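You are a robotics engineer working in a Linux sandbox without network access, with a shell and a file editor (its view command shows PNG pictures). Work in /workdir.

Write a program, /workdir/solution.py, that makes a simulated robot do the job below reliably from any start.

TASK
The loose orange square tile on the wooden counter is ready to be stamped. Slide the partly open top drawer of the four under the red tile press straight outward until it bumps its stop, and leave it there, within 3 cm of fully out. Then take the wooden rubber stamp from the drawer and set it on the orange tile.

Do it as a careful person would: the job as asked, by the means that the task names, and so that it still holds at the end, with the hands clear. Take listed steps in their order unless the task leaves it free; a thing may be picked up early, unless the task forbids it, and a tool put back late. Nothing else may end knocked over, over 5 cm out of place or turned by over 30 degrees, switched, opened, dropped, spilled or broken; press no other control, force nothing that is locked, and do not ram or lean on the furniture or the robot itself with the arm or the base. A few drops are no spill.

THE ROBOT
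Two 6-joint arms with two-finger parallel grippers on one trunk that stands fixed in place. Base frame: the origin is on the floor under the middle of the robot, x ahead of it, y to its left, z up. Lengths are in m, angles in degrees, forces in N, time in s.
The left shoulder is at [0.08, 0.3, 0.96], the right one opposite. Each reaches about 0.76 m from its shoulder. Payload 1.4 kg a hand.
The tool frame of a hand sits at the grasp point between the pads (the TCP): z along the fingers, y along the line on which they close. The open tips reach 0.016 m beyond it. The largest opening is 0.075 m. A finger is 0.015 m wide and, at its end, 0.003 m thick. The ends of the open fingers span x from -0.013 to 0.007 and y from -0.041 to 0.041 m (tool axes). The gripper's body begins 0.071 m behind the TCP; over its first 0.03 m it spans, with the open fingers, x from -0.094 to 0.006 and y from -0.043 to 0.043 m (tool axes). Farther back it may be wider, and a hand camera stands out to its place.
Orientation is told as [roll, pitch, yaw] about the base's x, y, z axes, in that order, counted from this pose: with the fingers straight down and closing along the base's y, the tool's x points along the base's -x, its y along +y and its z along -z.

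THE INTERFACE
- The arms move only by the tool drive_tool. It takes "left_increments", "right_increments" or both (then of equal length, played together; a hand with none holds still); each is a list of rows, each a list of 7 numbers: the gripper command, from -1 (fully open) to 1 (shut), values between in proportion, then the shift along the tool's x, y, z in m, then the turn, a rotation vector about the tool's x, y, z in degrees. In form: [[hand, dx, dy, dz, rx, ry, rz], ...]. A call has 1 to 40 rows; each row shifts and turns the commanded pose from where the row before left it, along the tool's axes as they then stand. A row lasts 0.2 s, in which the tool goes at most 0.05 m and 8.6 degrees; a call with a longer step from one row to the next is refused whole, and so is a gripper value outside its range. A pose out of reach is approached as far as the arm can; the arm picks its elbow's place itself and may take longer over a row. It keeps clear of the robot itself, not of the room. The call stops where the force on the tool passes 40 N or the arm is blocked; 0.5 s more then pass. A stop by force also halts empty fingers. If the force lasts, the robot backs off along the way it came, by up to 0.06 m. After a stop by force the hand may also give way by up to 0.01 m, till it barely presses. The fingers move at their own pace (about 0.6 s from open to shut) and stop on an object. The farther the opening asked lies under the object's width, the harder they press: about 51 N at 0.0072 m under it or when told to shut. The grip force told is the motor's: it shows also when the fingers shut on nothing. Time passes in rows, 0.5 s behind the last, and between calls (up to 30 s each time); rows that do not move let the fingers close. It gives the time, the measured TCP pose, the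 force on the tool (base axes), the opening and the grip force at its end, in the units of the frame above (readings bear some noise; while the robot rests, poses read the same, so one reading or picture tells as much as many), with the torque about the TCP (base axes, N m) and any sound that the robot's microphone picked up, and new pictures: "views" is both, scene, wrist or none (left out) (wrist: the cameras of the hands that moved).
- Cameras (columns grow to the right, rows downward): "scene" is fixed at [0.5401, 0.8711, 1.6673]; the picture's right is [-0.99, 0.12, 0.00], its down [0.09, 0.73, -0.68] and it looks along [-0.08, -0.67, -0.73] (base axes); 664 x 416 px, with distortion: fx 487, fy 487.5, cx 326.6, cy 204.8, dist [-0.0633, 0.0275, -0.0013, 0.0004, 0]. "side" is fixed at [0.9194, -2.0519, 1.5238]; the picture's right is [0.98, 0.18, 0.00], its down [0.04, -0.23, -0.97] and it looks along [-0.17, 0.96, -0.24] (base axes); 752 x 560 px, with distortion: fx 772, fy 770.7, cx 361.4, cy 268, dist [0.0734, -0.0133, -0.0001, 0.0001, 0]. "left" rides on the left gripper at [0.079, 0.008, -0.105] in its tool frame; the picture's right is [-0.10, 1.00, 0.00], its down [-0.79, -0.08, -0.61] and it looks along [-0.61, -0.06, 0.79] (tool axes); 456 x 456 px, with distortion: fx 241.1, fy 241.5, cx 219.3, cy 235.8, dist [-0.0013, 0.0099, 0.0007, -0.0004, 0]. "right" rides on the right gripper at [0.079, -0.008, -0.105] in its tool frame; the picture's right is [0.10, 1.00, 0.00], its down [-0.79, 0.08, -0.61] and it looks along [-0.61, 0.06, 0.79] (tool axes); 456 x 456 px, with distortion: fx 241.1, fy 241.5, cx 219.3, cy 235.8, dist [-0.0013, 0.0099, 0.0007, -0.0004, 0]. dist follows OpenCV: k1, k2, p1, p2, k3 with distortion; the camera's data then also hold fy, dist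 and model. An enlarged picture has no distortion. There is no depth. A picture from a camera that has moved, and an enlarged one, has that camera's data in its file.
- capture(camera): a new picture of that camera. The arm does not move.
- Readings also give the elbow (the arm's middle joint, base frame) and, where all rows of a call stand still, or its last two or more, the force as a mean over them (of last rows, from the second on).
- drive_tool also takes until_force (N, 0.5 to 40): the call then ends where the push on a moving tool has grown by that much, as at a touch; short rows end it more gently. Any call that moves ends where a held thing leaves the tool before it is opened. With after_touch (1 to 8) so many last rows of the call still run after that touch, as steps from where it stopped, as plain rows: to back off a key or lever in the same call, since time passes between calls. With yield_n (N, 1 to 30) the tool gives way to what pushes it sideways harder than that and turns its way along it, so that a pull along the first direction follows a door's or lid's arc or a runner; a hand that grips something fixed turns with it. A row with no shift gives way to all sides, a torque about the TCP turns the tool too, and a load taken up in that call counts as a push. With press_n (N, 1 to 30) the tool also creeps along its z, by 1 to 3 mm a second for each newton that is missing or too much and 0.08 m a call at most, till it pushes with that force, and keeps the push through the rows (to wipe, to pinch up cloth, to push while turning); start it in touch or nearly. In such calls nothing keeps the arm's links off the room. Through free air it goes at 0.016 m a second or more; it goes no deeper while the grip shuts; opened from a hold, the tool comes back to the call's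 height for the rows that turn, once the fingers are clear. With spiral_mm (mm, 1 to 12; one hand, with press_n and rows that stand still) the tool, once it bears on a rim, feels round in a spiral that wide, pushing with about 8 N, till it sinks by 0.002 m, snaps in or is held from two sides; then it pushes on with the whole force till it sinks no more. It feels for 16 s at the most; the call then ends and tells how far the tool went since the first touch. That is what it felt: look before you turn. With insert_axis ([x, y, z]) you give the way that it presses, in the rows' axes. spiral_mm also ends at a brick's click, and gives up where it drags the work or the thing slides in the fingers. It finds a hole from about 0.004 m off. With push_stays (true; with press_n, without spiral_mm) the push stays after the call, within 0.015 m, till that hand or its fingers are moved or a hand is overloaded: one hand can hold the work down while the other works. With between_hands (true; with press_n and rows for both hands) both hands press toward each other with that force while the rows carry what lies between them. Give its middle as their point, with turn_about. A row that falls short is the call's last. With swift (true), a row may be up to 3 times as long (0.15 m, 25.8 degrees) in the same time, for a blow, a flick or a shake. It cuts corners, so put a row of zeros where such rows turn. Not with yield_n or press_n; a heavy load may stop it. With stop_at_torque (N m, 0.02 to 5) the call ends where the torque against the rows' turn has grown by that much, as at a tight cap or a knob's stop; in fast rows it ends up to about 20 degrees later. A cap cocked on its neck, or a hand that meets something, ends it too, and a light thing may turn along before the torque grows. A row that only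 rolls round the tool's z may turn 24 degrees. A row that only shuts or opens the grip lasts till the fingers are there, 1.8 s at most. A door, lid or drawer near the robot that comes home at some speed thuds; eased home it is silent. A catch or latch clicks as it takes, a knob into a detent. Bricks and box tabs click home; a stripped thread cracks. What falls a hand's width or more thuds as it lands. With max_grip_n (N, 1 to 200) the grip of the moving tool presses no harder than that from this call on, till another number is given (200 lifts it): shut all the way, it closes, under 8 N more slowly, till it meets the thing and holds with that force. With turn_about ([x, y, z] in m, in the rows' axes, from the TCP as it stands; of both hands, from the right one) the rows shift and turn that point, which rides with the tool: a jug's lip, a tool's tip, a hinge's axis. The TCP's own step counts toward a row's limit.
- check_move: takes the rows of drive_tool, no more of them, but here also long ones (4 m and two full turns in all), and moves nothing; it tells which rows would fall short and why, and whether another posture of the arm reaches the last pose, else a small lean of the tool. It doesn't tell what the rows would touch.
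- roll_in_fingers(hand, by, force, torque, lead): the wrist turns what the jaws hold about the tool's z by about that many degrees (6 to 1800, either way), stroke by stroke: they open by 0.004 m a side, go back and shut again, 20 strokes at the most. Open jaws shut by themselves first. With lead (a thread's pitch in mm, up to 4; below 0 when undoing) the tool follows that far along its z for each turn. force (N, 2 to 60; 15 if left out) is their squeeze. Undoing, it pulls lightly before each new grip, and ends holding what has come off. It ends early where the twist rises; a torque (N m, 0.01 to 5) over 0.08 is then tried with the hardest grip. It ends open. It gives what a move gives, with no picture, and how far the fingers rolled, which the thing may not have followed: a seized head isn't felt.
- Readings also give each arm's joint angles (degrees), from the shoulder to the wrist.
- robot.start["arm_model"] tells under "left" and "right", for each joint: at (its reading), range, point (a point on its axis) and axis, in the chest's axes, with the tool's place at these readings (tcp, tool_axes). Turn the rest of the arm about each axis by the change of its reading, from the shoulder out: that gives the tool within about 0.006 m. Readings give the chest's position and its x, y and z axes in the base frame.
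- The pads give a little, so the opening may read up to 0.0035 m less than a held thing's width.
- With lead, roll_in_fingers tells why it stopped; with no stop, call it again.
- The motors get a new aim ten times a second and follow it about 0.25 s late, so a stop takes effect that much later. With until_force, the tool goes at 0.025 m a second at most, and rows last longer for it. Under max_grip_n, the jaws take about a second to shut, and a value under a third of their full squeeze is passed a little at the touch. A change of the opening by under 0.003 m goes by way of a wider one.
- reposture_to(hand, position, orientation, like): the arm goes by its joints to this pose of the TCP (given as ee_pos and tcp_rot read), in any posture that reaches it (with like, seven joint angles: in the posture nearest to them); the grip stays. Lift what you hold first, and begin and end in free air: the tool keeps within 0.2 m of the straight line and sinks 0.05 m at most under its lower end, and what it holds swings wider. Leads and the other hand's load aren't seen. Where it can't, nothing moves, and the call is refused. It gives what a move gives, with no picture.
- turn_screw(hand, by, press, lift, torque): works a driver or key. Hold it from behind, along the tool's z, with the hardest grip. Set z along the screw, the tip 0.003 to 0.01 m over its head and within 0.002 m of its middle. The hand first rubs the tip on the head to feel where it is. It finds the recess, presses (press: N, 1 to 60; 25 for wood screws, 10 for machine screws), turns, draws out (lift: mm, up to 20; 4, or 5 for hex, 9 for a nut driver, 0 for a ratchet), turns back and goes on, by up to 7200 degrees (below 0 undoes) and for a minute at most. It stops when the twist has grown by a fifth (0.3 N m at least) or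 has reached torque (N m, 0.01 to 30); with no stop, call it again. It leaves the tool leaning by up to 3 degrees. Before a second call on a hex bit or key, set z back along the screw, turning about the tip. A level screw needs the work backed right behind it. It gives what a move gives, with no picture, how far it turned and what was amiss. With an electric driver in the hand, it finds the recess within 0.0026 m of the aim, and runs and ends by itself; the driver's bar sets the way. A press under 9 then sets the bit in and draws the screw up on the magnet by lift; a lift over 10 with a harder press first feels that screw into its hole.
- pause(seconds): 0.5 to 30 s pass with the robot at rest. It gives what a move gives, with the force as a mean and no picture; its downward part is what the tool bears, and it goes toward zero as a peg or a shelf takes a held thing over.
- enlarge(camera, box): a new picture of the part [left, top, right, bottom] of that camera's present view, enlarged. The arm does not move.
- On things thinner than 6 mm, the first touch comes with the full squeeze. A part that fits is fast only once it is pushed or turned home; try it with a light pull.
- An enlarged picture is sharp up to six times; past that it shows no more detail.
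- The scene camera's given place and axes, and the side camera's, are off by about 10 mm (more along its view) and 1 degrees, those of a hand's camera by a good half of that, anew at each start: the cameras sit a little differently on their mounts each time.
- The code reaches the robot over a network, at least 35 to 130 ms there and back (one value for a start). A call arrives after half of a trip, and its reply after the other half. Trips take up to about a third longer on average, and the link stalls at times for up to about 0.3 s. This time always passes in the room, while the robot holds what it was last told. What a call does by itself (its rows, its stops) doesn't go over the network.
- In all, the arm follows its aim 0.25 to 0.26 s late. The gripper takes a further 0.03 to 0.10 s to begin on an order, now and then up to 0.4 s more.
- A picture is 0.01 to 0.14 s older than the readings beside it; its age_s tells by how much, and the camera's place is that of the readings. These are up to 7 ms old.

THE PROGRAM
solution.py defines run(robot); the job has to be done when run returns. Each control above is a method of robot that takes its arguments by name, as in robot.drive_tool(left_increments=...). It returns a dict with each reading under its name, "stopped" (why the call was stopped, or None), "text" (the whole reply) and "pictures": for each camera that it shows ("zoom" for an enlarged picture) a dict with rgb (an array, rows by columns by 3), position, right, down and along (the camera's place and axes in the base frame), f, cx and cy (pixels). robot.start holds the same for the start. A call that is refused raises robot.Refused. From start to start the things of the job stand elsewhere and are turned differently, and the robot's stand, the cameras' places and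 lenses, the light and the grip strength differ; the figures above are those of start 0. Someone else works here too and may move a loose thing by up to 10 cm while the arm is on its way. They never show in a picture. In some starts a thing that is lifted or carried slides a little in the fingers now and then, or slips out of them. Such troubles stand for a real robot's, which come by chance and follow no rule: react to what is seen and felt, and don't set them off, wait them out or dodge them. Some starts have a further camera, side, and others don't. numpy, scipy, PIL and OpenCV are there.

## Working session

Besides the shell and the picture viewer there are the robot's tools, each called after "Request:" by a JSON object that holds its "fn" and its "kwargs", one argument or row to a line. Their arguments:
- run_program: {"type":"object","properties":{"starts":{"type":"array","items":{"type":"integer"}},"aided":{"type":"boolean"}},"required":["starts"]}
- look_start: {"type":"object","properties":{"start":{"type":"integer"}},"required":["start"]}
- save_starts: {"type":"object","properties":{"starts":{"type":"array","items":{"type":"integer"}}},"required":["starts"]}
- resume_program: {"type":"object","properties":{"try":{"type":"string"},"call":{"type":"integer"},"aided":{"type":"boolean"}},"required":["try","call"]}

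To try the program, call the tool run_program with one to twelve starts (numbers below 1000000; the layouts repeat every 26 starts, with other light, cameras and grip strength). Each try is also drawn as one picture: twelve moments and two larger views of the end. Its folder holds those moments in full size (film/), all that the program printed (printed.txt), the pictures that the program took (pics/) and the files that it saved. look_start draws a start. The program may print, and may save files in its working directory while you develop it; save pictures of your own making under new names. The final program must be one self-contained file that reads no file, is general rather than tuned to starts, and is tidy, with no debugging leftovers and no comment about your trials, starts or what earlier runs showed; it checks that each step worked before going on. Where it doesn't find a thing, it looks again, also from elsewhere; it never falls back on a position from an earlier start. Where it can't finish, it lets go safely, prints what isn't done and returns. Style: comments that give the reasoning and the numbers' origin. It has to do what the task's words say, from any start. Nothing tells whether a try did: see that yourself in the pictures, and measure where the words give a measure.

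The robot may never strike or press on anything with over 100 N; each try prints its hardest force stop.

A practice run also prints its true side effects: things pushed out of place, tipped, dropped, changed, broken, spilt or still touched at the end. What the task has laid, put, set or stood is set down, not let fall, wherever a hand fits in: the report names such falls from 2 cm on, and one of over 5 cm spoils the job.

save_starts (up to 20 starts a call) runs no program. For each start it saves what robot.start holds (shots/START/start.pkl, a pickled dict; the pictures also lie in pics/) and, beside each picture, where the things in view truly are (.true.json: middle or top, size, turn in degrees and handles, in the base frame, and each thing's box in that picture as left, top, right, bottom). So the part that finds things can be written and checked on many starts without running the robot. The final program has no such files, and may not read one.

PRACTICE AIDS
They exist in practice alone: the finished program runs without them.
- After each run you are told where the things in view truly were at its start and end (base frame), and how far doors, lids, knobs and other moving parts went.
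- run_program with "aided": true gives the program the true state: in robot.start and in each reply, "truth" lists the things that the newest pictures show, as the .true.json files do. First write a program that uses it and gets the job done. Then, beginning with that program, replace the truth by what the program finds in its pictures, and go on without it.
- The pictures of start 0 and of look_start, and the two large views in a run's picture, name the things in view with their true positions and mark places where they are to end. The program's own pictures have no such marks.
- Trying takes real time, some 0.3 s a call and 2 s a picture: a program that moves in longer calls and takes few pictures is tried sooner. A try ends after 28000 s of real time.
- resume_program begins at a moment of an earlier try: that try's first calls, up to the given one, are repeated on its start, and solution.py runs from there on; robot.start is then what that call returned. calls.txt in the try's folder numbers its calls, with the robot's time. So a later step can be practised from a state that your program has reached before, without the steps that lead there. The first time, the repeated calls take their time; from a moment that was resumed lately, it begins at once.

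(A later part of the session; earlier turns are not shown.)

Request:
{"fn": "run_program", "kwargs": {
  "starts": [9,2,4],
  "aided": true
}}

```text
start 9: the program ran to its end; ended at 118 s after 66 calls; force stops 0; side effects: none; picture: runs/010_start9/film.png
truly, at the start (base frame, m): top counter drawer middle [0.819, 0.207, 0.779], slid to 0.1 (shut 0.0, open 0.475); rubber stamp middle [0.863, 0.332, 0.795], turned -77.0 degrees; terracotta tile middle [0.638, 0.307, 0.915], turned -28.0 degrees; slant-end wooden modelling tool middle [0.737, 0.24, 0.762], turned 49.0 degrees; small ring mould middle [0.759, 0.331, 0.632], turned 45.0 degrees
truly, at the end (base frame, m): top counter drawer middle [0.554, -0.058, 0.779], slid to 0.475 (shut 0.0, open 0.475); rubber stamp middle [0.638, 0.308, 0.956], turned -73.0 degrees; terracotta tile middle [0.638, 0.307, 0.915], turned -28.0 degrees; press ram middle [0.82, 0.283, 1.048], slid to -0.0 (shut 0.0, open 0.05); pencil middle [0.565, -0.118, 0.763], turned 48.0 degrees; press lever middle [0.916, 0.271, 1.218], turned to -0.0 degrees (shut 0.0, open 100.0)
truly, parts that move: top counter drawer slides from 0 (shut) to 475 (open) mm: 100 at the start, 100 to 475 on the way, 475 at the end; press ram slides from 0 (shut) to 50 (open) mm: -0 at the start, -0 to -0 on the way, -0 at the end; second counter drawer slides from 0 (shut) to 475 (open) mm: 0 at the start, 0 to 0 on the way, 0 at the end; press lever turns from 0 (shut) to 100 (open) degrees: -0 at the start, -0 to -0 on the way, -0 at the end
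The drawer is out at its stop and the stamp stands on the tile.

start 2: the program ran to its end; ended at 88 s after 45 calls; force stops 0; side effects: stamp is still touched; picture: runs/010_start2/film.png
truly, at the start (base frame, m): top counter drawer middle [0.784, 0.171, 0.779], slid to 0.1 (shut 0.0, open 0.475); rubber stamp middle [0.936, 0.357, 0.795], turned -31.0 degrees; terracotta tile middle [0.616, 0.206, 0.915], turned 138.0 degrees; press ram middle [0.785, 0.247, 1.048], slid to -0.0 (shut 0.0, open 0.05)
truly, at the end (base frame, m): top counter drawer middle [0.519, -0.094, 0.779], slid to 0.4749 (shut 0.0, open 0.475); rubber stamp middle [0.638, 0.202, 0.985], turned 30.0 degrees; terracotta tile middle [0.616, 0.206, 0.915], turned 138.0 degrees; press ram middle [0.785, 0.247, 1.048], slid to -0.0 (shut 0.0, open 0.05); round-end wooden modelling tool middle [0.475, 0.089, 0.762], turned 45.0 degrees; pointed wooden modelling tool middle [0.518, 0.047, 0.762], turned 47.0 degrees; slant-end wooden modelling tool middle [0.56, 0.004, 0.762], turned 49.0 degrees; press lever middle [0.88, 0.236, 1.218], turned to -0.0 degrees (shut 0.0, open 100.0); pencil middle [0.53, -0.153, 0.763], turned 48.0 degrees; sanding block middle [1.047, 0.184, 0.925], turned 45.0 degrees; second counter drawer middle [0.854, 0.242, 0.635], slid to 0.0 (shut 0.0, open 0.475); ruler middle [0.636, -0.175, 0.761], turned 45.0 degrees
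truly, parts that move: top counter drawer slides from 0 (shut) to 475 (open) mm: 100 at the start, 100 to 475 on the way, 474.9 at the end; press ram slides from 0 (shut) to 50 (open) mm: -0 at the start, -0 to -0 on the way, -0 at the end; second counter drawer slides from 0 (shut) to 475 (open) mm: 0 at the start, 0 to 0 on the way, 0 at the end; third counter drawer slides from 0 (shut) to 475 (open) mm: 0 at the start, 0 to 0 on the way, 0 at the end; press lever turns from 0 (shut) to 100 (open) degrees: -0 at the start, -0 to -0 on the way, -0 at the end
Not done: there is no way to the tile with the stamp.

start 4: the program ran to its end; ended at 81 s after 41 calls; force stops 0; side effects: stamp is still touched; picture: runs/010_start4/film.png
truly, at the start (base frame, m): top counter drawer middle [0.819, 0.207, 0.779], slid to 0.1 (shut 0.0, open 0.475); terracotta tile middle [0.638, 0.324, 0.915], turned 72.0 degrees; small ring mould middle [0.759, 0.331, 0.632], turned 45.0 degrees
truly, at the end (base frame, m): top counter drawer middle [0.554, -0.058, 0.779], slid to 0.475 (shut 0.0, open 0.475); rubber stamp middle [0.636, 0.315, 0.982], turned -48.0 degrees; terracotta tile middle [0.638, 0.324, 0.915], turned 72.0 degrees; press ram middle [0.82, 0.283, 1.048], slid to -0.0 (shut 0.0, open 0.05); round-end wooden modelling tool middle [0.518, 0.132, 0.762], turned 45.0 degrees; pointed wooden modelling tool middle [0.561, 0.09, 0.762], turned 47.0 degrees; slant-end wooden modelling tool middle [0.603, 0.047, 0.762], turned 49.0 degrees; press lever middle [0.916, 0.271, 1.218], turned to -0.0 degrees (shut 0.0, open 100.0); pencil middle [0.565, -0.118, 0.763], turned 48.0 degrees; second counter drawer middle [0.89, 0.277, 0.635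], slid to 0.0 (shut 0.0, open 0.475)
truly, parts that move: top counter drawer slides from 0 (shut) to 475 (open) mm: 100 at the start, 100 to 475 on the way, 475 at the end; press ram slides from 0 (shut) to 50 (open) mm: -0 at the start, -0 to -0 on the way, -0 at the end; second counter drawer slides from 0 (shut) to 475 (open) mm: 0 at the start, 0 to 0 on the way, 0 at the end; press lever turns from 0 (shut) to 100 (open) degrees: -0 at the start, -0 to -0 on the way, -0 at the end; third counter drawer slides from 0 (shut) to 475 (open) mm: 0 at the start, 0 to 0 on the way, 0 at the end
Not done: there is no way to the tile with the stamp.
```

```bash
cd /workdir; cat runs/010_start9/dbg.txt; for s in 2 4; do echo; sed -n '/> pick_up/,$p' runs/010_start$s/dbg.txt; done
```

```text
  0.0  > find_furniture
  9.9   recognise True [-0.57   0.428 -0.799] fit 0.61 (1.7s)
  9.9  look r #8 fit 0.62 d [0 1 0] mm 0.1 deg op 0.096 
  9.9  look l #9 fit 0.53 d [-14   9  -1] mm 3.6 deg op  
  9.9  spot_tile [0.088 0.198 0.921] TRUE [0.088 0.199 0.915] yaw -73.0 tilt 0 
  9.9  > grip_handle
  9.9   plan_pull az 0 dip 30 roll 90 slant 60 y 0.00 
 19.9   look r #12 fit 0.66 d [-5 -5 -1] mm 0.7 deg op 0.100 
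 22.1   settle r err [0.3 0.2 2.2] mm 0.5 deg 
 22.1   look r #14 fit 0.67 d [-2  0  0] mm 0.1 deg op  
 24.2   settle r err [ 0.   0.2 -0.4] mm 0.3 deg 
 25.2   settle r err [-0.3 -1.6 -0.1] mm 0.3 deg 
 26.7   open_to r 0.0115 at [-0.103  0.002  0.799] az 0 dip 30 roll 90 slant 60 
 26.7  > pull
 32.1   slide r [-0.35 -0.   -0.  ] -> [-0.447  0.     0.796] F [4.5, 4.3, 0.1] 
 36.9   slide r [-0.04 -0.   -0.  ] -> [-0.482  0.     0.796] F [9.7, 9.2, -2.6] 
 38.7   STOP call 20 stopped in row 6 (right hand): the force on the tool changed by as much as was asked; the commanded pose now lies on the row's line, as far along as t [[1.5, 1.8, -0.5]]
 38.7   slide r [-0.04 -0.   -0.  ] -> [-0.481  0.     0.796] F [1.5, 1.8, -0.5] 
 38.7  > leave_handle
 48.4  look r #24 fit 0.62 d [ 1 -1  0] mm 0.5 deg op 0.474 
 48.4  look r #25 fit 0.62 d [0 0 0] mm 0.0 deg op  
 48.4  spot_stamp True ov 0.84 mid [-0.106  0.059  0.795] tilt 0 yaw 53 TRUE [-0.11   0.058  0.795] yaw -122.0 tilt 0 
 48.4  > seek_stamp
 52.8   look l #27 fit 0.62 d [-2  4  1] mm 0.3 deg op  
 52.8   spot_tile no 
 52.8   spot_stamp True ov 0.92 mid [-0.109  0.055  0.794] tilt 0 yaw 59 TRUE [-0.11   0.058  0.795] yaw -122.0 tilt 0 
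 52.8  > pick_up
 55.0   plan_grip az -6 dip 35 roll 0 slant 0 gap 0.029 q [ 34.  74.  34.  51. 141.  60.] 
 59.9   look l #30 fit 0.66 d [-4  2  0] mm 0.4 deg op  
 59.9   spot_stamp True ov 0.87 mid [-0.109  0.058  0.795] tilt 0 yaw 59 TRUE [-0.11   0.058  0.795] yaw -122.0 tilt 0 
 61.6   settle l err [-1.8  0.8  0.2] mm 0.4 deg 
 61.6   look l #32 fit 0.66 d [-2  0 -1] mm 0.4 deg op  
 61.6   spot_stamp True ov 0.86 mid [-0.11   0.059  0.795] tilt 0 yaw 59 TRUE [-0.11   0.058  0.795] yaw -122.0 tilt 0 
 66.3   settle l err [ 0.1 -0.3  1.5] mm 0.2 deg 
 67.9   open_to l 0.0255 at [-0.116  0.057  0.821] az -6 dip 35 roll -1 slant -0 
 69.5   look l #39 fit 0.67 d [ 2  2 -2] mm 0.3 deg op  
 69.5   spot_tile no 
 69.5   check_load True w 0.0255 ov 0.88 mid [-0.135  0.067  0.806] tilt 3 yaw 58 TRUE [-0.132  0.066  0.807] yaw -122.0 tilt 2 
 69.5  > set_down
 76.5   look l #41 fit 0.61 d [-5 -6  2] mm 1.0 deg op  
 76.5   spot_tile [0.083 0.198 0.921] TRUE [0.088 0.199 0.915] yaw -73.0 tilt 0 
 76.5   check_load True w 0.0255 ov 0.70 mid [0.074 0.193 0.993] tilt 10 yaw 48 TRUE [0.081 0.195 0.991] yaw -120.0 tilt 3 
 78.9   look l #43 fit 0.62 d [ 1  0 -1] mm 0.4 deg op  
 78.9   spot_tile no 
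 78.9   check_load True w 0.0255 ov 0.82 mid [0.089 0.199 0.992] tilt 4 yaw 58 TRUE [0.094 0.202 0.993] yaw -118.0 tilt 7 
 78.9   > lower
 82.0    settle l err [ 1.  -1.9 -0.2] mm 0.3 deg 
 85.2    STOP call 47 stopped in row 7 (left hand): the force on the tool changed by as much as was asked; the commanded pose now lies on the row's line, as far along as th [[-1.2, -0.5, 0.3]]
 85.2    slide l [-0.    -0.    -0.013] -> [0.082 0.197 0.979] F [-1.2, -0.5, 0.3] 
 86.2    STOP call 48 stopped in row 2 (left hand): the force on the tool changed by as much as was asked; the commanded pose now lies on the row's line, as far along as th [[-4.4, 0.4, -1.1]]
 86.2    slide l [-0.    -0.    -0.005] -> [0.081 0.199 0.979] F [-4.4, 0.4, -1.1] 
 86.2  > leave_stamp
 89.7  > seek_stamp
 92.9   look l #52 fit 0.62 d [2 1 2] mm 0.5 deg op  
 92.9   spot_tile [0.085 0.2   0.921] TRUE [0.088 0.199 0.915] yaw -73.0 tilt 0 
 92.9   spot_stamp False ov 0.56  TRUE [0.089 0.2   0.956] yaw -118.0 tilt 0 
 96.7   look l #54 fit 0.59 d [ 4 -1  1] mm 0.3 deg op  
 96.7   spot_tile no 
 96.7   spot_stamp False ov 0.59  TRUE [0.089 0.2   0.956] yaw -118.0 tilt 0 
 99.8   look l #56 fit 0.65 d [-1  3 -1] mm 0.1 deg op  
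 99.8   spot_tile no 
 99.8   spot_stamp False ov 0.00  TRUE [0.089 0.2   0.956] yaw -118.0 tilt 0 
103.0   look l #58 fit 0.56 d [ 3 -5  1] mm 0.2 deg op  
103.0   spot_tile no 
103.0   spot_stamp False ov 0.00  TRUE [0.089 0.2   0.956] yaw -118.0 tilt 0 
105.6   look l #60 fit 0.72 d [-1  0 -1] mm 0.4 deg op  
105.6   spot_tile no 
105.6   spot_stamp False ov 0.00  TRUE [0.089 0.2   0.956] yaw -118.0 tilt 0 
110.6   look l #62 fit 0.62 d [-4  2  0] mm 0.6 deg op  
110.6   spot_tile [0.085 0.2   0.921] TRUE [0.088 0.199 0.915] yaw -73.0 tilt 0 
110.6   spot_stamp False ov 0.58  TRUE [0.089 0.2   0.956] yaw -118.0 tilt 0 
114.0   look l #64 fit 0.66 d [ 1  3 -2] mm 0.5 deg op  
114.0   spot_tile no 
114.0   spot_stamp False ov 0.59  TRUE [0.089 0.2   0.956] yaw -118.0 tilt 0 
118.1   look l #66 fit 0.64 d [ 0 -3  1] mm 0.4 deg op  
118.1   spot_tile [0.088 0.2   0.921] TRUE [0.088 0.199 0.915] yaw -73.0 tilt 0 
118.1   spot_stamp True ov 0.64 mid [0.088 0.202 0.957] tilt 0 yaw 57 TRUE [0.089 0.2   0.956] yaw -118.0 tilt 0 (1.1s)

 53.2  > pick_up
 56.4   plan_grip az -19 dip 40 roll 158 slant 17 gap 0.017 q [  31.   85.   26.   39.  130. -115.] 
 64.8   look l #30 fit 0.66 d [-3  1 -1] mm 1.3 deg op  
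 64.8   spot_stamp True ov 0.91 mid [0.013 0.025 0.794] tilt 1 yaw 102 TRUE [0.009 0.024 0.795] yaw -76.0 tilt 0 
 66.7   settle l err [-1.5  1.9  0.9] mm 0.6 deg 
 66.7   look l #32 fit 0.00 d [0 0 0] mm 0.0 deg op  
 66.7   spot_stamp True ov 0.90 mid [0.017 0.027 0.794] tilt 0 yaw 102 TRUE [0.009 0.024 0.795] yaw -76.0 tilt 0 
 73.9   settle l err [ 0.1 -0.5 -2.2] mm 0.7 deg 
 75.3   open_to l 0.0250 at [0.016 0.029 0.815] az -18 dip 40 roll 158 slant 17 
 77.1   look l #41 fit 0.00 d [0 0 0] mm 0.0 deg op  
 77.1   spot_tile no 
 77.1   check_load True w 0.0250 ov 0.96 mid [-0.007  0.043  0.811] tilt 4 yaw 105 TRUE [-0.011  0.037  0.814] yaw -76.0 tilt 3 
 77.1  > set_down
 83.1   look l #43 fit 0.60 d [-7 -6  6] mm 0.6 deg op  
 83.1   spot_tile no 
 83.1   check_load True w 0.0250 ov 0.65 mid [0.031 0.159 1.022] tilt 43 yaw 0 TRUE [0.036 0.138 1.   ] yaw -56.0 tilt 8 
 88.2   look l #45 fit 0.64 d [-1  2  0] mm 0.7 deg op  
 88.2   spot_tile no 
 88.2   check_load True w 0.0249 ov 0.80 mid [0.005 0.197 1.02 ] tilt 19 yaw 3 TRUE [0.064 0.124 0.985] yaw -15.0 tilt 50 

 52.9  > pick_up
 55.8   plan_grip az -25 dip 40 roll 142 slant 28 gap 0.015 q [  27.   83.   28.   27.  123. -109.] 
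 63.0   look l #30 fit 0.66 d [3 0 3] mm 0.6 deg op  
 63.0   spot_stamp True ov 0.88 mid [0.004 0.006 0.795] tilt 0 yaw 69 TRUE [0.003 0.006 0.795] yaw -111.0 tilt 0 
 65.9   settle l err [ 0.5  1.7 -0.4] mm 0.5 deg 
 65.9   look l #33 fit 0.00 d [0 0 0] mm 0.0 deg op  
 65.9   spot_stamp True ov 0.84 mid [0.008 0.008 0.795] tilt 1 yaw 70 TRUE [0.003 0.006 0.795] yaw -111.0 tilt 0 
 69.9   settle l err [ 0.2 -1.  -1.5] mm 0.2 deg 
 71.3   open_to l 0.0240 at [0.008 0.009 0.82 ] az -25 dip 39 roll 143 slant 28 
 73.1   look l #39 fit 0.00 d [0 0 0] mm 0.0 deg op  
 73.1   spot_tile no 
 73.1   check_load True w 0.0240 ov 0.95 mid [-0.018  0.019  0.821] tilt 11 yaw 70 TRUE [-0.018  0.02   0.816] yaw -113.0 tilt 12 
 73.1  > set_down
 80.7   look l #41 fit 0.60 d [-6 -6  3] mm 0.7 deg op  
 80.7   spot_tile no 
 80.7   check_load True w 0.0240 ov 0.74 mid [0.082 0.232 1.055] tilt 37 yaw 97 TRUE [0.092 0.206 0.982] yaw -93.0 tilt 1 
```

```bash
cd /workdir && ls && wc -l src/*.py dev/tail.py && cat src/a_geometry.py
```

```text
__pycache__
build.sh
dev
pics
runs
shots
solution.py
src
start0
  216 src/a_geometry.py
  387 src/b_vision.py
  239 src/c_arm.py
  183 src/d_plan.py
  339 src/e_job.py
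   68 dev/tail.py
 1432 total
"""Pull the top drawer under the tile press out to its stop and set its stamp on the orange tile.

Everything is found with the two hand cameras. Each picture is matched to the edges of the
furniture, whose shape is known but whose place is not. That gives the hand's true pose, and from
these poses both arms are calibrated as the job goes on, because their readings are off by
degrees. The right hand pulls the drawer. The left hand, on the tile's side, moves the stamp, with
a grip that is searched for, since the stamp may stand right under the edge of the counter.

Poses are (position, axes) in the furniture's frame unless a comment says otherwise: the origin is
on the floor under the middle of the shut top drawer's handle, x points into the cabinet, y to the
left and z up. Lengths are in metres.
"""
import cv2
import numpy as np
from scipy.ndimage import map_coordinates
from scipy.optimize import least_squares, minimize
from scipy.spatial import ConvexHull
from scipy.spatial.transform import Rotation
from scipy.special import expit

INWARD, LEFT, UP = np.eye(3)


class Unfinished(Exception):
    """A step can't be done; the message says why."""


# ---------------------------------------------------------------------------------------- geometry

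def turn(vector):
    """Rotation matrices for rotation vectors (radians)."""
    return Rotation.from_rotvec(vector).as_matrix()


def turn_of(axes):
    return Rotation.from_matrix(axes).as_rotvec()


def about(axis, angles):
    return turn(np.multiply.outer(angles, axis))


def rotate(axes, vectors):
    return (axes @ vectors[..., None])[..., 0]


def length(vectors):
    return np.linalg.norm(vectors, axis=-1)


def unit(vectors):
    return vectors / length(vectors)[..., None]


def grid(*values):
    """All combinations of the values, one to a row."""
    return np.stack(np.meshgrid(*values, indexing='ij'), -1).reshape(-1, len(values))


def steps(limit, step):
    return np.arange(-limit, limit + step / 2, step)


def pointing(azimuth, dip, roll=0):
    """Tool axes for fingers that point this way (degrees); at roll 0 the camera hangs beneath."""
    angles = np.stack(np.broadcast_arrays(azimuth, np.subtract(dip, 90), np.negative(roll)), -1)
    return Rotation.from_euler('ZYZ', angles, degrees=True).as_matrix() @ np.diag([-1, 1, -1])


def hidden(eye, points, boxes):
    """Which points a box hides. Boxes are shrunk by 2 mm, so as not to hide their own edges."""
    sight = points - eye
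    sight = np.where(np.abs(sight) < 1e-9, 1e-9, sight)[:, None]
    low, high = (boxes[..., 0] + 0.002 - eye) / sight, (boxes[..., 1] - 0.002 - eye) / sight
    enter, leave = np.minimum(low, high).max(-1), np.maximum(low, high).min(-1)
    return ((enter < leave) & (leave > 0) & (enter < 1)).any(1)


def box_distance(points, box):
    """Distance of points from a box, negative inside it."""
    box = np.asarray(box, points.dtype)
    x, y, z = (np.maximum(low - points[..., i], points[..., i] - high)
               for i, (low, high) in enumerate(box))
    outside = np.sqrt(np.maximum(x, 0) ** 2 + np.maximum(y, 0) ** 2 + np.maximum(z, 0) ** 2)
    return outside + np.minimum(np.maximum(np.maximum(x, y), z), 0)


# ---------------------------------------------------------------------------- shapes of the things
# All sizes were measured in pictures from the hand cameras, to about a millimetre. A box is given
# by its ranges in x, y and z; the top drawer's parts are given as they stand when it is shut.

COUNTER_Z, FLOOR_Z, HANDLE_Z = 0.91, 0.759, 0.796       # counter top, drawer floor, top handle
TRAVEL = 0.475                                          # the runners' length from shut to the stop
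FACE_X, HALF_WIDTH = 0.0396, 0.2573                     # the drawer fronts
TILE_SIDE, TILE_Z = 0.11, COUNTER_Z + 0.011

COUNTER = ((-0.0014, 0.62), (-1.5, 0.2806), (0.8715, COUNTER_Z))
PRESS_BASE = ((0.1226, 0.3792), (-0.0347, 0.132), (COUNTER_Z, 0.9248))
PRESS_HEAD = ((0.1723, 0.3433), (0.0272, 0.0804), (1.0776, 1.1281))
DRAWER_FRONT = ((FACE_X, 0.0568), (-HALF_WIDTH, HALF_WIDTH), (0.7282, 0.8674))
FIXED_BOXES = np.array([
    COUNTER, PRESS_BASE, PRESS_HEAD,
    ((0.303, 0.3433), (0.0272, 0.0804), (0.9248, 1.0776)),              # the press's column
    ((FACE_X, 0.62), (-1.5, 0.2792), (0.1645, 0.7282)),                 # below the top drawer
    ((FACE_X, 0.62), (-1.5, -HALF_WIDTH), (0.7282, 0.8715)),            # to its right
    ((0.0568, 0.62), (HALF_WIDTH, 0.2792), (0.7282, 0.8715))])          # to its left
DRAWER_BOXES = np.array([
    DRAWER_FRONT,
    ((0.0568, 0.54), (0.2154, 0.2279), (0.745, 0.8374)),                # side walls
    ((0.0568, 0.54), (-0.2279, -0.2154), (0.745, 0.8374)),
    ((0.54, 0.554), (-0.2279, 0.2279), (0.745, 0.8374)),                # back wall
    ((0.0568, 0.54), (-0.2279, 0.2279), (0.745, FLOOR_Z))])
# Round parts of the press and the tile on its base, boxed generously; only for keeping clear.
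PRESS_PARTS = np.array([
    ((0.13, 0.37), (-0.03, 0.127), (COUNTER_Z, 0.94)),
    ((0.14, 0.26), (-0.008, 0.112), (0.98, 1.005)),
    ((0.168, 0.4), (-0.02, 0.082), (COUNTER_Z, 1.4))])


def line(x, y, z):
    """The two ends of an edge along the one coordinate that is given as a range."""
    return np.array([np.broadcast_to(value, 2) for value in (x, y, z)]).T


def panel(x, y, z):
    return [line(x, side, z) for side in y] + [line(x, y, level) for level in z]


def box_edges(x, y, z):
    return panel(x[0], y, z) + panel(x[1], y, z) + [line(x, a, b) for a in y for b in z]


FIXED_EDGES = np.array([
    *(line(-0.0014, (-0.7, 0.2806), z) for z in COUNTER[2]),
    *(line(COUNTER[0], 0.2806, z) for z in COUNTER[2]),
    line(-0.0014, 0.2806, COUNTER[2]),
    *(line(FACE_X, y, (0.1645, 0.7282)) for y in (0.2792, HALF_WIDTH, -0.2593, -0.633)),
    # The three lower drawers: seams, sunk panels and handles; then the door beside them.
    *(line(FACE_X, (-HALF_WIDTH, HALF_WIDTH), z) for z in (0.5818, 0.4488, 0.1645)),
    *panel(FACE_X, (-0.2217, 0.2217), (0.4829, 0.5483)),
    *panel(FACE_X, (-0.1983, 0.1983), (0.2307, 0.385)),
    *(line(0, (-0.104, 0.104), z) for z in (0.6537, 0.5121, 0.411)),
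    *panel(FACE_X, (-0.559, -0.3286), (0.2425, 0.6577)),
    *box_edges(*PRESS_BASE), *box_edges(*PRESS_HEAD),
    *(line(x, y, (0.9248, 1.0776)) for x in (0.303, 0.3433) for y in PRESS_HEAD[1])])
DRAWER_EDGES = np.array([
    *box_edges(*DRAWER_FRONT),
    *panel(FACE_X, (-0.2217, 0.2217), (0.7662, 0.8313)),
    line(0, (-0.104, 0.104), HANDLE_Z),
    *(line((0.0568, 0.54), y, 0.8374) for y in (0.2154, 0.2279, -0.2154, -0.2279)),
    *(line((0.0568, 0.54), y, FLOOR_Z) for y in (0.2154, -0.2154)),
    *panel(0.54, (-0.2154, 0.2154), (FLOOR_Z, 0.8374))])


def furniture_boxes(opening):
    return np.vstack([FIXED_BOXES, DRAWER_BOXES - opening * INWARD[:, None]])


def furniture_edges(opening):
    return np.vstack([FIXED_EDGES, DRAWER_EDGES - opening * INWARD])


def turned_part(*rings):
    """Points on a turned piece of wood, from (height, radius) pairs."""
    angles = np.linspace(0, 2 * np.pi, 20, endpoint=False)
    return np.array([(r * np.cos(a), r * np.sin(a), z) for z, r in rings for a in angles])


# The stamp, from the middle of its foot: a block with a pear-shaped knob, widest at KNOB. The block
# is 0.05 by 0.028; its bevels and the dark rubber make it look a little smaller.
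KNOB, KNOB_RADIUS = 0.056 * UP, 0.013
STAMP_BLOCK = grid([-0.024, 0.024], [-0.012, 0.012], [0.003, 0.017])
STAMP_NECK = turned_part((0.017, 0.0075), (0.036, 0.005))
STAMP_HEAD = turned_part((0.036, 0.005), (KNOB[2], KNOB_RADIUS), (0.0675, 0.0105), (0.071, 0))
STAMP_POINTS = np.vstack([grid([-0.025, 0.025], [-0.014, 0.014], [0, 0.017]), STAMP_HEAD[20:60:5]])
# It can rest on its foot, on a long side, or on a short end with the knob sunk by 17 degrees.
STAMP_RESTS = (np.eye(3), about(INWARD, np.radians(90)), about(LEFT, np.radians(107)))

# A finger's outline as its camera sees it (tool axes, y counted outward from the pad).
FINGER_OUTLINE = np.array([
    (-0.04, 0, -0.0284), (-0.03, 0, -0.0163), (-0.018, 0, 0.0024), (-0.011, 0, 0.0104),
    (-0.004, 0, 0.016), (0.005, 0.0015, 0.016), (0.006, 0.0028, 0.01), (0.006, 0.0063, -0.01),
    (0.006, 0.0142, -0.03)])


def wire(corners, spacing):
    """Points along the edges and face diagonals of the convex body with these corners."""
    corners = np.array(corners, float)
    pairs = {tuple(sorted((face[i], face[i - 1])))
             for face in ConvexHull(corners).simplices for i in range(3)}
    points = np.vstack([
        np.linspace(corners[a], corners[b], int(length(corners[a] - corners[b]) / spacing) + 2)
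        for a, b in sorted(pairs)])
    return points[np.unique(np.round(points / 0.005), axis=0, return_index=True)[1]]


# For keeping clear, a finger is three convex pieces between these cross-sections.
FINGER_TIP = [(0.005, 0, 0.016), (0.005, 0.002, 0.016), (-0.005, 0.001, 0.016)]
FINGER_WAIST = [(-0.025, 0, -0.008), (-0.025, 0.004, -0.008), (0.006, 0.006, -0.01),
                (0.006, 0, -0.01)]
FINGER_SHOULDER = [(-0.045, 0, -0.033), (-0.045, 0.012, -0.033), (-0.045, 0.022, -0.05),
                   (0.006, 0.022, -0.05), (0.006, 0, -0.05)]
FINGER = np.vstack([
    wire(FINGER_TIP + FINGER_WAIST, 0.012), wire(FINGER_WAIST + FINGER_SHOULDER, 0.012),
    wire([*FINGER_SHOULDER, *grid([-0.088], [0, 0.022], [-0.05, -0.066])], 0.02)])
PALM = wire(grid([-0.094, 0.006], [-0.046, 0.046], [-0.06, -0.09]), 0.02)
# Balls (x, y, z, radius) for the gripper's motor, the camera's rod and the camera.
HAND_BALLS = np.array([*((-0.044, 0, z, 0.032) for z in np.arange(-0.2, -0.09, 0.02)),
                       *((x, 0, -0.12, 0.007) for x in np.arange(-0.01, 0.08, 0.015)),
                       (0.087, 0, -0.115, 0.021)])


def both_fingers(points, width):
    one = points + width / 2 * LEFT
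    return np.stack([one * [1, -1, 1], one])
```

```bash
cd /workdir && cat src/b_vision.py
```

```text
# ---------------------------------------------------------------------------------------- pictures

def sample(image, pixels):
    return map_coordinates(image, [pixels[..., 1], pixels[..., 0]], order=1, output=float)


class View:
    """A hand camera's picture without its distortion.

    eye and axes, the camera's pose in the furniture's frame, are filled in once they are known.
    """

    def __init__(self, picture, width):
        self.focal = np.array([picture['f'], picture.get('fy', picture['f'])], float)
        self.centre = np.array([picture['cx'], picture['cy']], float)
        self.size = np.array(picture['rgb'].shape[1::-1])
        lens = np.vstack([np.c_[np.diag(self.focal), self.centre], UP])
        source = cv2.initUndistortRectifyMap(
            lens, np.array(picture.get('dist', np.zeros(5)), float), None, lens,
            tuple(map(int, self.size)), cv2.CV_32FC2)[0]
        self.rgb = cv2.remap(np.ascontiguousarray(picture['rgb']), source, None, cv2.INTER_CUBIC,
                             borderMode=cv2.BORDER_REPLICATE)
        self.free = ((source > 2) & (source < self.size - 3)).all(-1).astype(np.float32)
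        self.width = width
        self.eye = self.axes = None

    def pixels(self, points):
        """Where points, given in the camera's frame, show."""
        return points[..., :2] / np.maximum(points[..., 2:], 1e-3) * self.focal + self.centre

    def project(self, points):
        return self.pixels((points - self.eye) @ self.axes)

    def rays(self, pixels):
        flat = (pixels - self.centre) / self.focal
        return unit(np.concatenate([flat, np.ones_like(flat[..., :1])], -1))

    def mask_hand(self, mount, mount_axes):
        """Take what the camera's own fingers and palm cover out of the usable part."""
        finger = np.vstack([FINGER_OUTLINE, grid([-0.06, 0.008], [0, 0.023], [-0.05, -0.068])])
        palm = grid([-0.09, 0.008], [-0.05, 0.05], [-0.055, -0.09])
        covered = np.zeros(self.free.shape, np.uint8)
        for part in (*both_fingers(finger, self.width), palm):
            corners = np.clip(self.pixels((part - mount) @ mount_axes), -3000, 3000)
            cv2.fillConvexPoly(covered, cv2.convexHull(corners.astype(np.int32)), 1)
        covered[int(self.pixels(([0.008, 0, -0.072] - mount) @ mount_axes)[1]):] = 1
        self.free[cv2.dilate(covered, np.ones((7, 7), np.uint8)) > 0] = 0

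    def sees(self, points, boxes):
        return (sample(self.free, self.project(points)) > 0.9) & ~hidden(self.eye, points, boxes)

    def tint(self):
        """log(red/green) and log(green/blue) of each pixel; neither depends much on the light."""
        logs = np.log(cv2.GaussianBlur(self.rgb.astype(np.float32), (0, 0), 0.6) + 4)
        return logs[..., :2] - logs[..., 1:]


def find_mount(views, mount, mount_axes):
    """The camera's true place in the tool frame, from the outline of the dark, open fingers.

    Only the fingers are dark in all of the views. The told place can be 15 mm off.
    """
    bright = np.max([cv2.GaussianBlur(v.rgb.max(2).astype(np.float32), (0, 0), 0.7)
                     for v in views], 0)
    third = len(bright) // 3
    bright = np.clip((bright - np.percentile(bright[third:2 * third], 5)) / 100, 0, 1)
    along = np.linspace(0, len(FINGER_OUTLINE) - 1, 33)
    outline = np.array([np.interp(along, range(len(c)), c) for c in FINGER_OUTLINE.T]).T
    outline = both_fingers(outline, views[0].width)

    def contrast(places):
        pixels = views[0].pixels((outline - np.atleast_2d(places)[:, None, None]) @ mount_axes)
        outward = unit(np.gradient(pixels, axis=2))[..., ::-1] * [[[-1.5, 1.5]], [[1.5, -1.5]]]
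        return (sample(bright, pixels + outward) - sample(bright, pixels - outward)).mean((1, 2))

    places = mount + grid(steps(0.02, 0.002), steps(0.016, 0.001), steps(0.026, 0.002))
    best = places[contrast(places).argmax()]
    fit = minimize(lambda place: -contrast(place)[0], best, method='Nelder-Mead',
                   options={'initial_simplex': best + 0.001 * np.eye(4, 3), 'xatol': 1e-4})
    # A true outline has a contrast of 0.6 or more on this scale.
    return fit.x if -fit.fun > 0.35 else mount


# --------------------------------------------------------------------------- finding the furniture

def room_axes(view, guess, turns, doubt):
    """The camera's axes that make the most straight edges run along x, y or z.

    The search tries the guess turned by each of turns; doubt (radians) is how good the guess is.
    """
    found = [np.zeros((0, 2, 2))]
    for grey in (cv2.cvtColor(view.rgb, cv2.COLOR_RGB2GRAY), view.rgb[..., 2].copy()):
        grey = cv2.resize(grey, None, fx=2, fy=2, interpolation=cv2.INTER_CUBIC)
        ends = cv2.createLineSegmentDetector(cv2.LSD_REFINE_STD, 0.6, 0.6, 1.0).detect(grey)[0]
        if ends is not None:
            found.append(ends.reshape(-1, 2, 2) / 2 - 0.25)
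    ends = np.vstack(found)
    sizes = length(ends[:, 0] - ends[:, 1])
    keep = (sizes > 14) & (sample(view.free, np.linspace(ends[:, 0], ends[:, 1], 7)).mean(0) > 0.6)
    if keep.sum() < 4:
        return guess
    rays, sizes = view.rays(ends[keep]), sizes[keep]
    normals, middles = unit(np.cross(rays[:, 0], rays[:, 1])), unit(rays.sum(1))

    def misses(axes):
        """The angle by which each edge misses the vanishing point of each axis."""
        return np.abs(axes @ normals.T) / np.sqrt(np.maximum(1 - (axes @ middles.T) ** 2, 0.05))

    tried = turns @ guess
    votes = np.exp(-0.5 * (misses(tried).min(1) / 0.025) ** 2) @ sizes
    axes = tried[(votes - 10 * (length(turn_of(turns)) / doubt) ** 2).argmax()]
    for tolerance in (0.03, 0.02, 0.015, 0.01, 0.01, 0.007, 0.007, 0.007):
        miss = misses(axes)
        weights = sizes ** 2 * np.exp(-0.5 * (miss.min(0) / (tolerance + 0.25 / sizes)) ** 2)
        planes, directions = normals @ axes.T, np.eye(3)[miss.argmin(0)]
        slopes = np.cross(planes, directions)
        pull = (slopes.T * weights) @ (planes * directions).sum(1)
        pull += turn_of(axes @ guess.T) / doubt ** 2
        stiffness = (slopes.T * weights) @ slopes + np.eye(3) * (50 + doubt ** -2)
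        axes = turn(-np.linalg.solve(stiffness, pull)) @ axes
    return axes


def edge_maps(view):
    """For x, y and z: how clearly an edge runs along that axis at each pixel, from 0 to 1."""
    logs = cv2.GaussianBlur(np.log(view.rgb.astype(np.float32) + 25), (0, 0), 0.7)
    dx, dy = cv2.Sobel(logs, -1, 1, 0) / 8, cv2.Sobel(logs, -1, 0, 1) / 8
    pixels = np.indices(view.size).T
    maps = []
    for axis in view.axes:
        run = unit(axis[:2] * view.focal + (view.centre - pixels) * axis[2] + 1e-9)
        x, y = run[..., :1], run[..., 1:]
        across = np.maximum(np.abs(dy * x - dx * y) - 1.5 * np.abs(dx * x + dy * y), 0).max(2)
        maps.append(across / (across + 0.025) * view.free)
    return np.array(maps, np.float32)


def blurred(maps, pixels):
    return np.array([cv2.GaussianBlur(one, (0, 0), pixels) for one in maps])


def edge_points(view, eye, edges, boxes):
    """Points six pixels apart on the edges that show from eye, and the axis of each one's edge."""
    spans = edges[:, 1] - edges[:, 0]
    points = edges[:, :1] + np.linspace(0, 1, 121)[1::2, None] * spans[:, None]
    pixels = view.pixels((points - eye) @ view.axes)
    marks = np.cumsum(np.minimum(length(np.gradient(pixels, axis=1)), 6), 1) // 6
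    edge, step = np.nonzero((np.diff(marks, prepend=0) > 0) & (sample(view.free, pixels) > 0.9))
    keep = ~hidden(eye, points[edge, step], boxes)
    return points[edge, step][keep], np.abs(spans).argmax(1)[edge[keep]]


def edge_strength(view, maps, points, runs, eyes, axes, order=1):
    pixels = view.pixels((points - eyes[..., None, :]) @ axes)
    where = [np.broadcast_to(runs, pixels.shape[:-1]), pixels[..., 1], pixels[..., 0]]
    return map_coordinates(maps, where, order=order)


def search_eye(view, cells):
    """The camera's place, given its axes, in one of the 0.1 m wide cells with these middles.

    Returns the evidence and the place. Each point of an edge counts for the edge strength beyond
    0.2, which is what a point gets by chance.
    """
    maps = blurred(edge_maps(view), 2.5)
    boxes = furniture_boxes(TRAVEL / 4)
    near = grid(np.arange(-0.045, 0.05, 0.01), np.arange(-0.045, 0.05, 0.01), steps(0.016, 0.008))
    best = (-np.inf, cells[0])
    for cell in cells:
        points, runs = edge_points(view, cell, FIXED_EDGES, boxes)
        evidence = (edge_strength(view, maps, points, runs, cell + near, view.axes, 0) - 0.2).sum(1)
        if evidence.max() > best[0]:
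            best = (evidence.max(), cell + near[evidence.argmax()])
    return best


def fit_edges(view, edges, boxes, doubt):
    """Lay the edges on the picture by moving view.eye, good to doubt, and view.axes a little.

    Returns the mean edge strength, or 0 where too few edges show.
    """
    maps, guess, axes = edge_maps(view), view.eye, view.axes
    points, runs = edge_points(view, guess, edges, boxes)
    if len(points) < 60:
        return 0.0
    shifts = grid(*[steps(1.6 * doubt, 0.4 * doubt)] * 3)
    coarse = edge_strength(view, blurred(maps, 2), points, runs, guess + shifts, axes).mean(1)
    shift = shifts[(coarse - 0.004 * (length(shifts) / doubt) ** 2).argmax()]
    maps = blurred(maps, 1.2)

    def pose(x):        # a unit of x moves the edges by about a pixel
        return guess + shift + 0.002 * x[:3], turn(0.004 * x[3:]) @ axes

    def strength(x):
        return edge_strength(view, maps, points, runs, *pose(x)).mean()

    def cost(x):
        return 0.002 * (length(pose(x)[0] - guess) / doubt) ** 2 + 5e-4 * x[3:] @ x[3:] - strength(x)

    x = minimize(cost, np.zeros(6), options={'eps': 0.02, 'maxiter': 30, 'gtol': 1e-4}).x
    view.eye, view.axes = pose(x)
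    return strength(x)


def find_opening(view, openings):
    """Which of the openings the top drawer shows, or None if it doesn't show clearly."""
    maps = blurred(edge_maps(view), 1.5)
    # Only edges across the runners move in the picture.
    edges = DRAWER_EDGES[DRAWER_EDGES[:, 0, 0] == DRAWER_EDGES[:, 1, 0]]
    evidence = []
    for opening in openings:
        points, runs = edge_points(view, view.eye, edges - opening * INWARD, furniture_boxes(opening))
        evidence.append((edge_strength(view, maps, points, runs, view.eye, view.axes) - 0.2).sum())
    return openings[np.argmax(evidence)] if max(evidence) > 10 else None


# ------------------------------------------------------------------ finding the tile and the stamp
# Tints under white light: counter (0.18, 0.22), tile (0.44, 0.48), the stamp's block (0.33, 0.9),
# its knob (0.61, 1.8). The ruler has less red (0.1) and the press and the pencil have more (1).

def colour_cast(view, boxes):
    """How far this camera's tints are from those under white light, going by the counter."""
    points = grid(np.arange(0.01, 0.6, 0.01), np.arange(-0.3, 0.28, 0.01), [COUNTER_Z])
    pixels = view.project(points[view.sees(points, boxes)]).astype(int)
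    if len(pixels) < 500:
        return None
    return np.median(view.tint()[pixels[:, 1], pixels[:, 0]], 0) - [0.18, 0.22]


def colours(view, cast):
    """How much each pixel looks like the tile, the stamp and the stamp's knob, from 0 to 1."""
    red, yellow = np.moveaxis(view.tint() - cast.astype(np.float32), -1, 0)
    stamp = expit((yellow - red - 0.25) / 0.05) * expit((red - 0.2) / 0.025)
    stamp *= expit((0.85 - red) / 0.05)
    tile = expit((red - 0.33) / 0.02) * expit((0.65 - red) / 0.03) * expit((yellow - 0.25) / 0.04)
    return tile * (1 - stamp), stamp, stamp * expit((red - 0.47) / 0.03)


def find_tile(view, cast, boxes):
    """The pose of the middle of the tile's top, or None.

    The counter is redrawn from above, and a square that is orange inside and not orange around
    is tried at each place and turn. What the hand, the press or the stamp hide counts for nothing.
    """
    cell = 0.0025
    xs, ys = np.arange(-0.06, 0.62, cell), np.arange(-0.5, 0.34, cell)
    points = grid(xs, ys, [TILE_Z])
    tile, stamp, _ = colours(view, cast)
    pixels = view.project(points)
    seen = view.sees(points, boxes) * (1 - sample(stamp, pixels))
    orange, seen = (a.reshape(len(xs), -1).astype(np.float32)
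                    for a in (sample(tile, pixels) * seen, seen))
    offsets = grid(steps(0.1, cell), steps(0.1, cell))
    best = (0, None)
    for yaw in np.radians(np.arange(0, 90, 3)):
        reach = np.abs(offsets @ about(UP, yaw)[:2, :2]).max(1).reshape(81, 81) - TILE_SIDE / 2
        inside, rim = ((m / m.sum()).astype(np.float32)
                       for m in (reach < 0, (reach > 0.003) & (reach < 0.018)))
        fit = cv2.filter2D(2 * orange - seen, -1, inside - 0.5 * rim, borderType=cv2.BORDER_CONSTANT)
        i, j = np.unravel_index(fit.argmax(), fit.shape)
        if fit[i, j] > best[0]:
            share = [cv2.filter2D(a, -1, inside, borderType=cv2.BORDER_CONSTANT)[i, j]
                     for a in (orange, seen)]
            best = (fit[i, j], np.array([xs[i], ys[j], TILE_Z]), about(UP, yaw), *share)
    # The whole tile with its surroundings would score 1.5; half of that fixes its place.
    if best[0] < 0.75 or best[3] < 0.85 * best[4]:
        return None
    return best[1:3]


class StampMatch:
    """Compares the stamp's outline with the picture around one point, redrawn at 1.5 mm a cell."""
    CELLS, CELL = 100, 0.0015

    def __init__(self, view, cast, middle, boxes, level):
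        self.eye, distance = view.eye, length(middle - view.eye)
        ahead = (middle - view.eye) / distance
        right = unit(np.cross(view.axes[:, 1], ahead))
        self.axes = np.c_[right, np.cross(ahead, right), ahead]
        self.focal = distance / self.CELL
        cells = np.indices((self.CELLS, self.CELLS)).T.reshape(-1, 2) - self.CELLS / 2
        rays = np.c_[cells / self.focal, np.ones(len(cells))] @ self.axes.T
        # Nothing beneath the surface at level, which the stamp is on or over, can hide it.
        depth = np.minimum(distance, abs(view.eye[2] - level - 0.005) / np.maximum(-rays[:, 2], 1e-6))
        points = view.eye + rays * depth[:, None]
        self.seen = view.sees(points, boxes).reshape(self.CELLS, -1, 1).astype(np.float32)
        pixels = view.project(points).reshape(self.CELLS, -1, 2)
        tint = np.dstack([sample(layer, pixels) for layer in np.moveaxis(view.tint() - cast, -1, 0)])
        tint = np.minimum(tint, 0.8)
        # Blur and highlights eat into what surely is the stamp, so the cells around that count by
        # how far their tint has gone from the background's toward the stamp's.
        sure = (sample(colours(view, cast)[1], pixels)[..., None] * self.seen > 0.5).astype(float)
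        around = cv2.dilate(sure, cv2.getStructuringElement(cv2.MORPH_ELLIPSE, (11, 11)))[..., None]

        def spread(where, cells):
            weight = cv2.GaussianBlur(where, (0, 0), cells)[..., None]
            return cv2.GaussianBlur(tint * where, (0, 0), cells) / (weight + 1e-9)

        behind, stamp = spread(self.seen * (1 - around), 5), spread(sure, 2)
        share = ((tint - behind) * (stamp - behind)).sum(-1) / (length(stamp - behind) ** 2 + 1e-4)
        covered = expit((share - 0.45) / 0.1) * (around * self.seen)[..., 0]
        knob = expit((np.where(share > 0.8, tint[..., 0], stamp[..., 0]) - 0.46) / 0.03)
        self.picture = np.dstack([covered, covered * knob])

    def draw(self, foot, axes):
        """Two layers: the cells that the stamp covers, and those in which its knob shows."""
        canvas = np.zeros((3 * self.CELLS, 3 * self.CELLS, 2), np.uint8)
        parts = [(STAMP_BLOCK, (255, 0)), (STAMP_NECK, (255, 255)), (STAMP_HEAD, (255, 255))]
        from_below = (self.eye - foot) @ axes[:, 2] < STAMP_BLOCK[:, 2].max()
        for points, colour in parts[::-1] if from_below else parts:
            local = (points @ axes.T + foot - self.eye) @ self.axes
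            cells = local[:, :2] / np.maximum(local[:, 2:], 0.01) * self.focal + self.CELLS / 2
            corners = cv2.convexHull(np.round((3 * cells + 1) * 16).astype(np.int32))
            cv2.fillConvexPoly(canvas, corners, colour, shift=4)
        return cv2.resize(canvas, self.seen.shape[:2], interpolation=cv2.INTER_AREA) / 255

    def overlap(self, foot, axes):
        """Intersection over union of the drawing and of what the picture shows near it."""
        drawn = self.draw(foot, axes)
        near = cv2.dilate(drawn[..., 0], np.ones((11, 11)))[..., None]
        shown = drawn * self.seen
        union = np.maximum(shown, self.picture * near).sum()
        return np.minimum(shown, self.picture).sum() / max(union, 0.45 * drawn.sum(), 1)

    def fit(self, foot, axes, doubts):
        """The pose nearby that fits best; doubts limit the knob's shifts and the turns about it."""
        def pose(x):
            turned = turn(x[3:]) @ axes
            return foot + (axes - turned) @ KNOB + x[:3], turned

        def misfit(x, blur):
            difference = self.draw(*pose(x)) * self.seen - self.picture
            return cv2.GaussianBlur(difference, (0, 0), blur)[::2, ::2].ravel()

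        x, nudges = np.zeros(6), np.diag([0.001] * 3 + [0.04] * 3)
        prior = np.diag(0.1 / np.square(doubts))
        for blur in (4, 4, 3, 2, 2, 1.2, 1.2, 1.2):
            slopes = np.array([(misfit(x + n, blur) - misfit(x - n, blur)) / (2 * n.sum())
                               for n in nudges])
            x -= np.linalg.solve(slopes @ slopes.T + prior, slopes @ misfit(x, blur) + prior @ x)
        return self.overlap(*pose(x)), pose(x)


def supports(opening):
    """The surfaces that the stamp can rest on, as (height, x range, y range)."""
    return [(FLOOR_Z, (0.0568 - opening, 0.54 - opening), (-0.2154, 0.2154)),
            (COUNTER_Z, *COUNTER[:2]), (0.93, *PRESS_BASE[:2])]


def inside_tile(point, tile):
    """How far inside the tile's rim a point is, seen from above."""
    return TILE_SIDE / 2 - np.abs((point - tile[0]) @ tile[1])[:2].max()


def find_stamp(view, cast, opening, tile):
    """The pose of the stamp's foot where it stands or lies on the furniture, or None."""
    boxes = furniture_boxes(opening)
    blobs = (colours(view, cast)[2] * view.free > 0.5).astype(np.uint8)
    blobs = cv2.morphologyEx(blobs, cv2.MORPH_OPEN, np.ones((3, 3), np.uint8))
    _, _, stats, middles = cv2.connectedComponentsWithStats(blobs)
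    found = [(0.6, None)]       # a true match overlaps by 0.7 or more
    for blob in 1 + np.argsort(-stats[1:, cv2.CC_STAT_AREA])[:5]:
        ray = view.axes @ view.rays(middles[blob])
        for level, xs, ys in supports(opening):
            for rest in STAMP_RESTS:
                # The middle of the knob's patch lies 48 mm up the stamp.
                height = 0.048 * rest[2, 2] - (STAMP_POINTS @ rest[2]).min()
                distance = (level + height - view.eye[2]) / min(ray[2], -1e-6)
                knob = view.eye + distance * ray
                if tile and level == COUNTER_Z and inside_tile(knob, tile) > -0.005:
                    distance += (TILE_Z - level) / min(ray[2], -1e-6)
                    knob = view.eye + distance * ray
                # The knob shows 5 to 10 square centimetres, less if it is partly hidden.
                area = stats[blob, cv2.CC_STAT_AREA] * (distance / view.focal[0]) ** 2
                if (distance < 0.05 or not 2e-4 < area < 25e-4
                        or box_distance(knob, (xs, ys, (0, 2))) > 0.03):
                    continue
                match = StampMatch(view, cast, knob - 0.012 * rest[2, 2] * UP, boxes, level)
                poses = [(knob - 0.048 * axes[:, 2], axes)
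                         for axes in about(UP, np.radians(np.arange(0, 360, 15))) @ rest]
                overlaps = [match.overlap(*pose) for pose in poses]
                if max(overlaps) > 0.35:
                    found.append(match.fit(*poses[np.argmax(overlaps)],
                                           (0.02, 0.02, 1e-4, 0.005, 0.005, 1)))
    return max(found, key=lambda one: one[0])[1]
```

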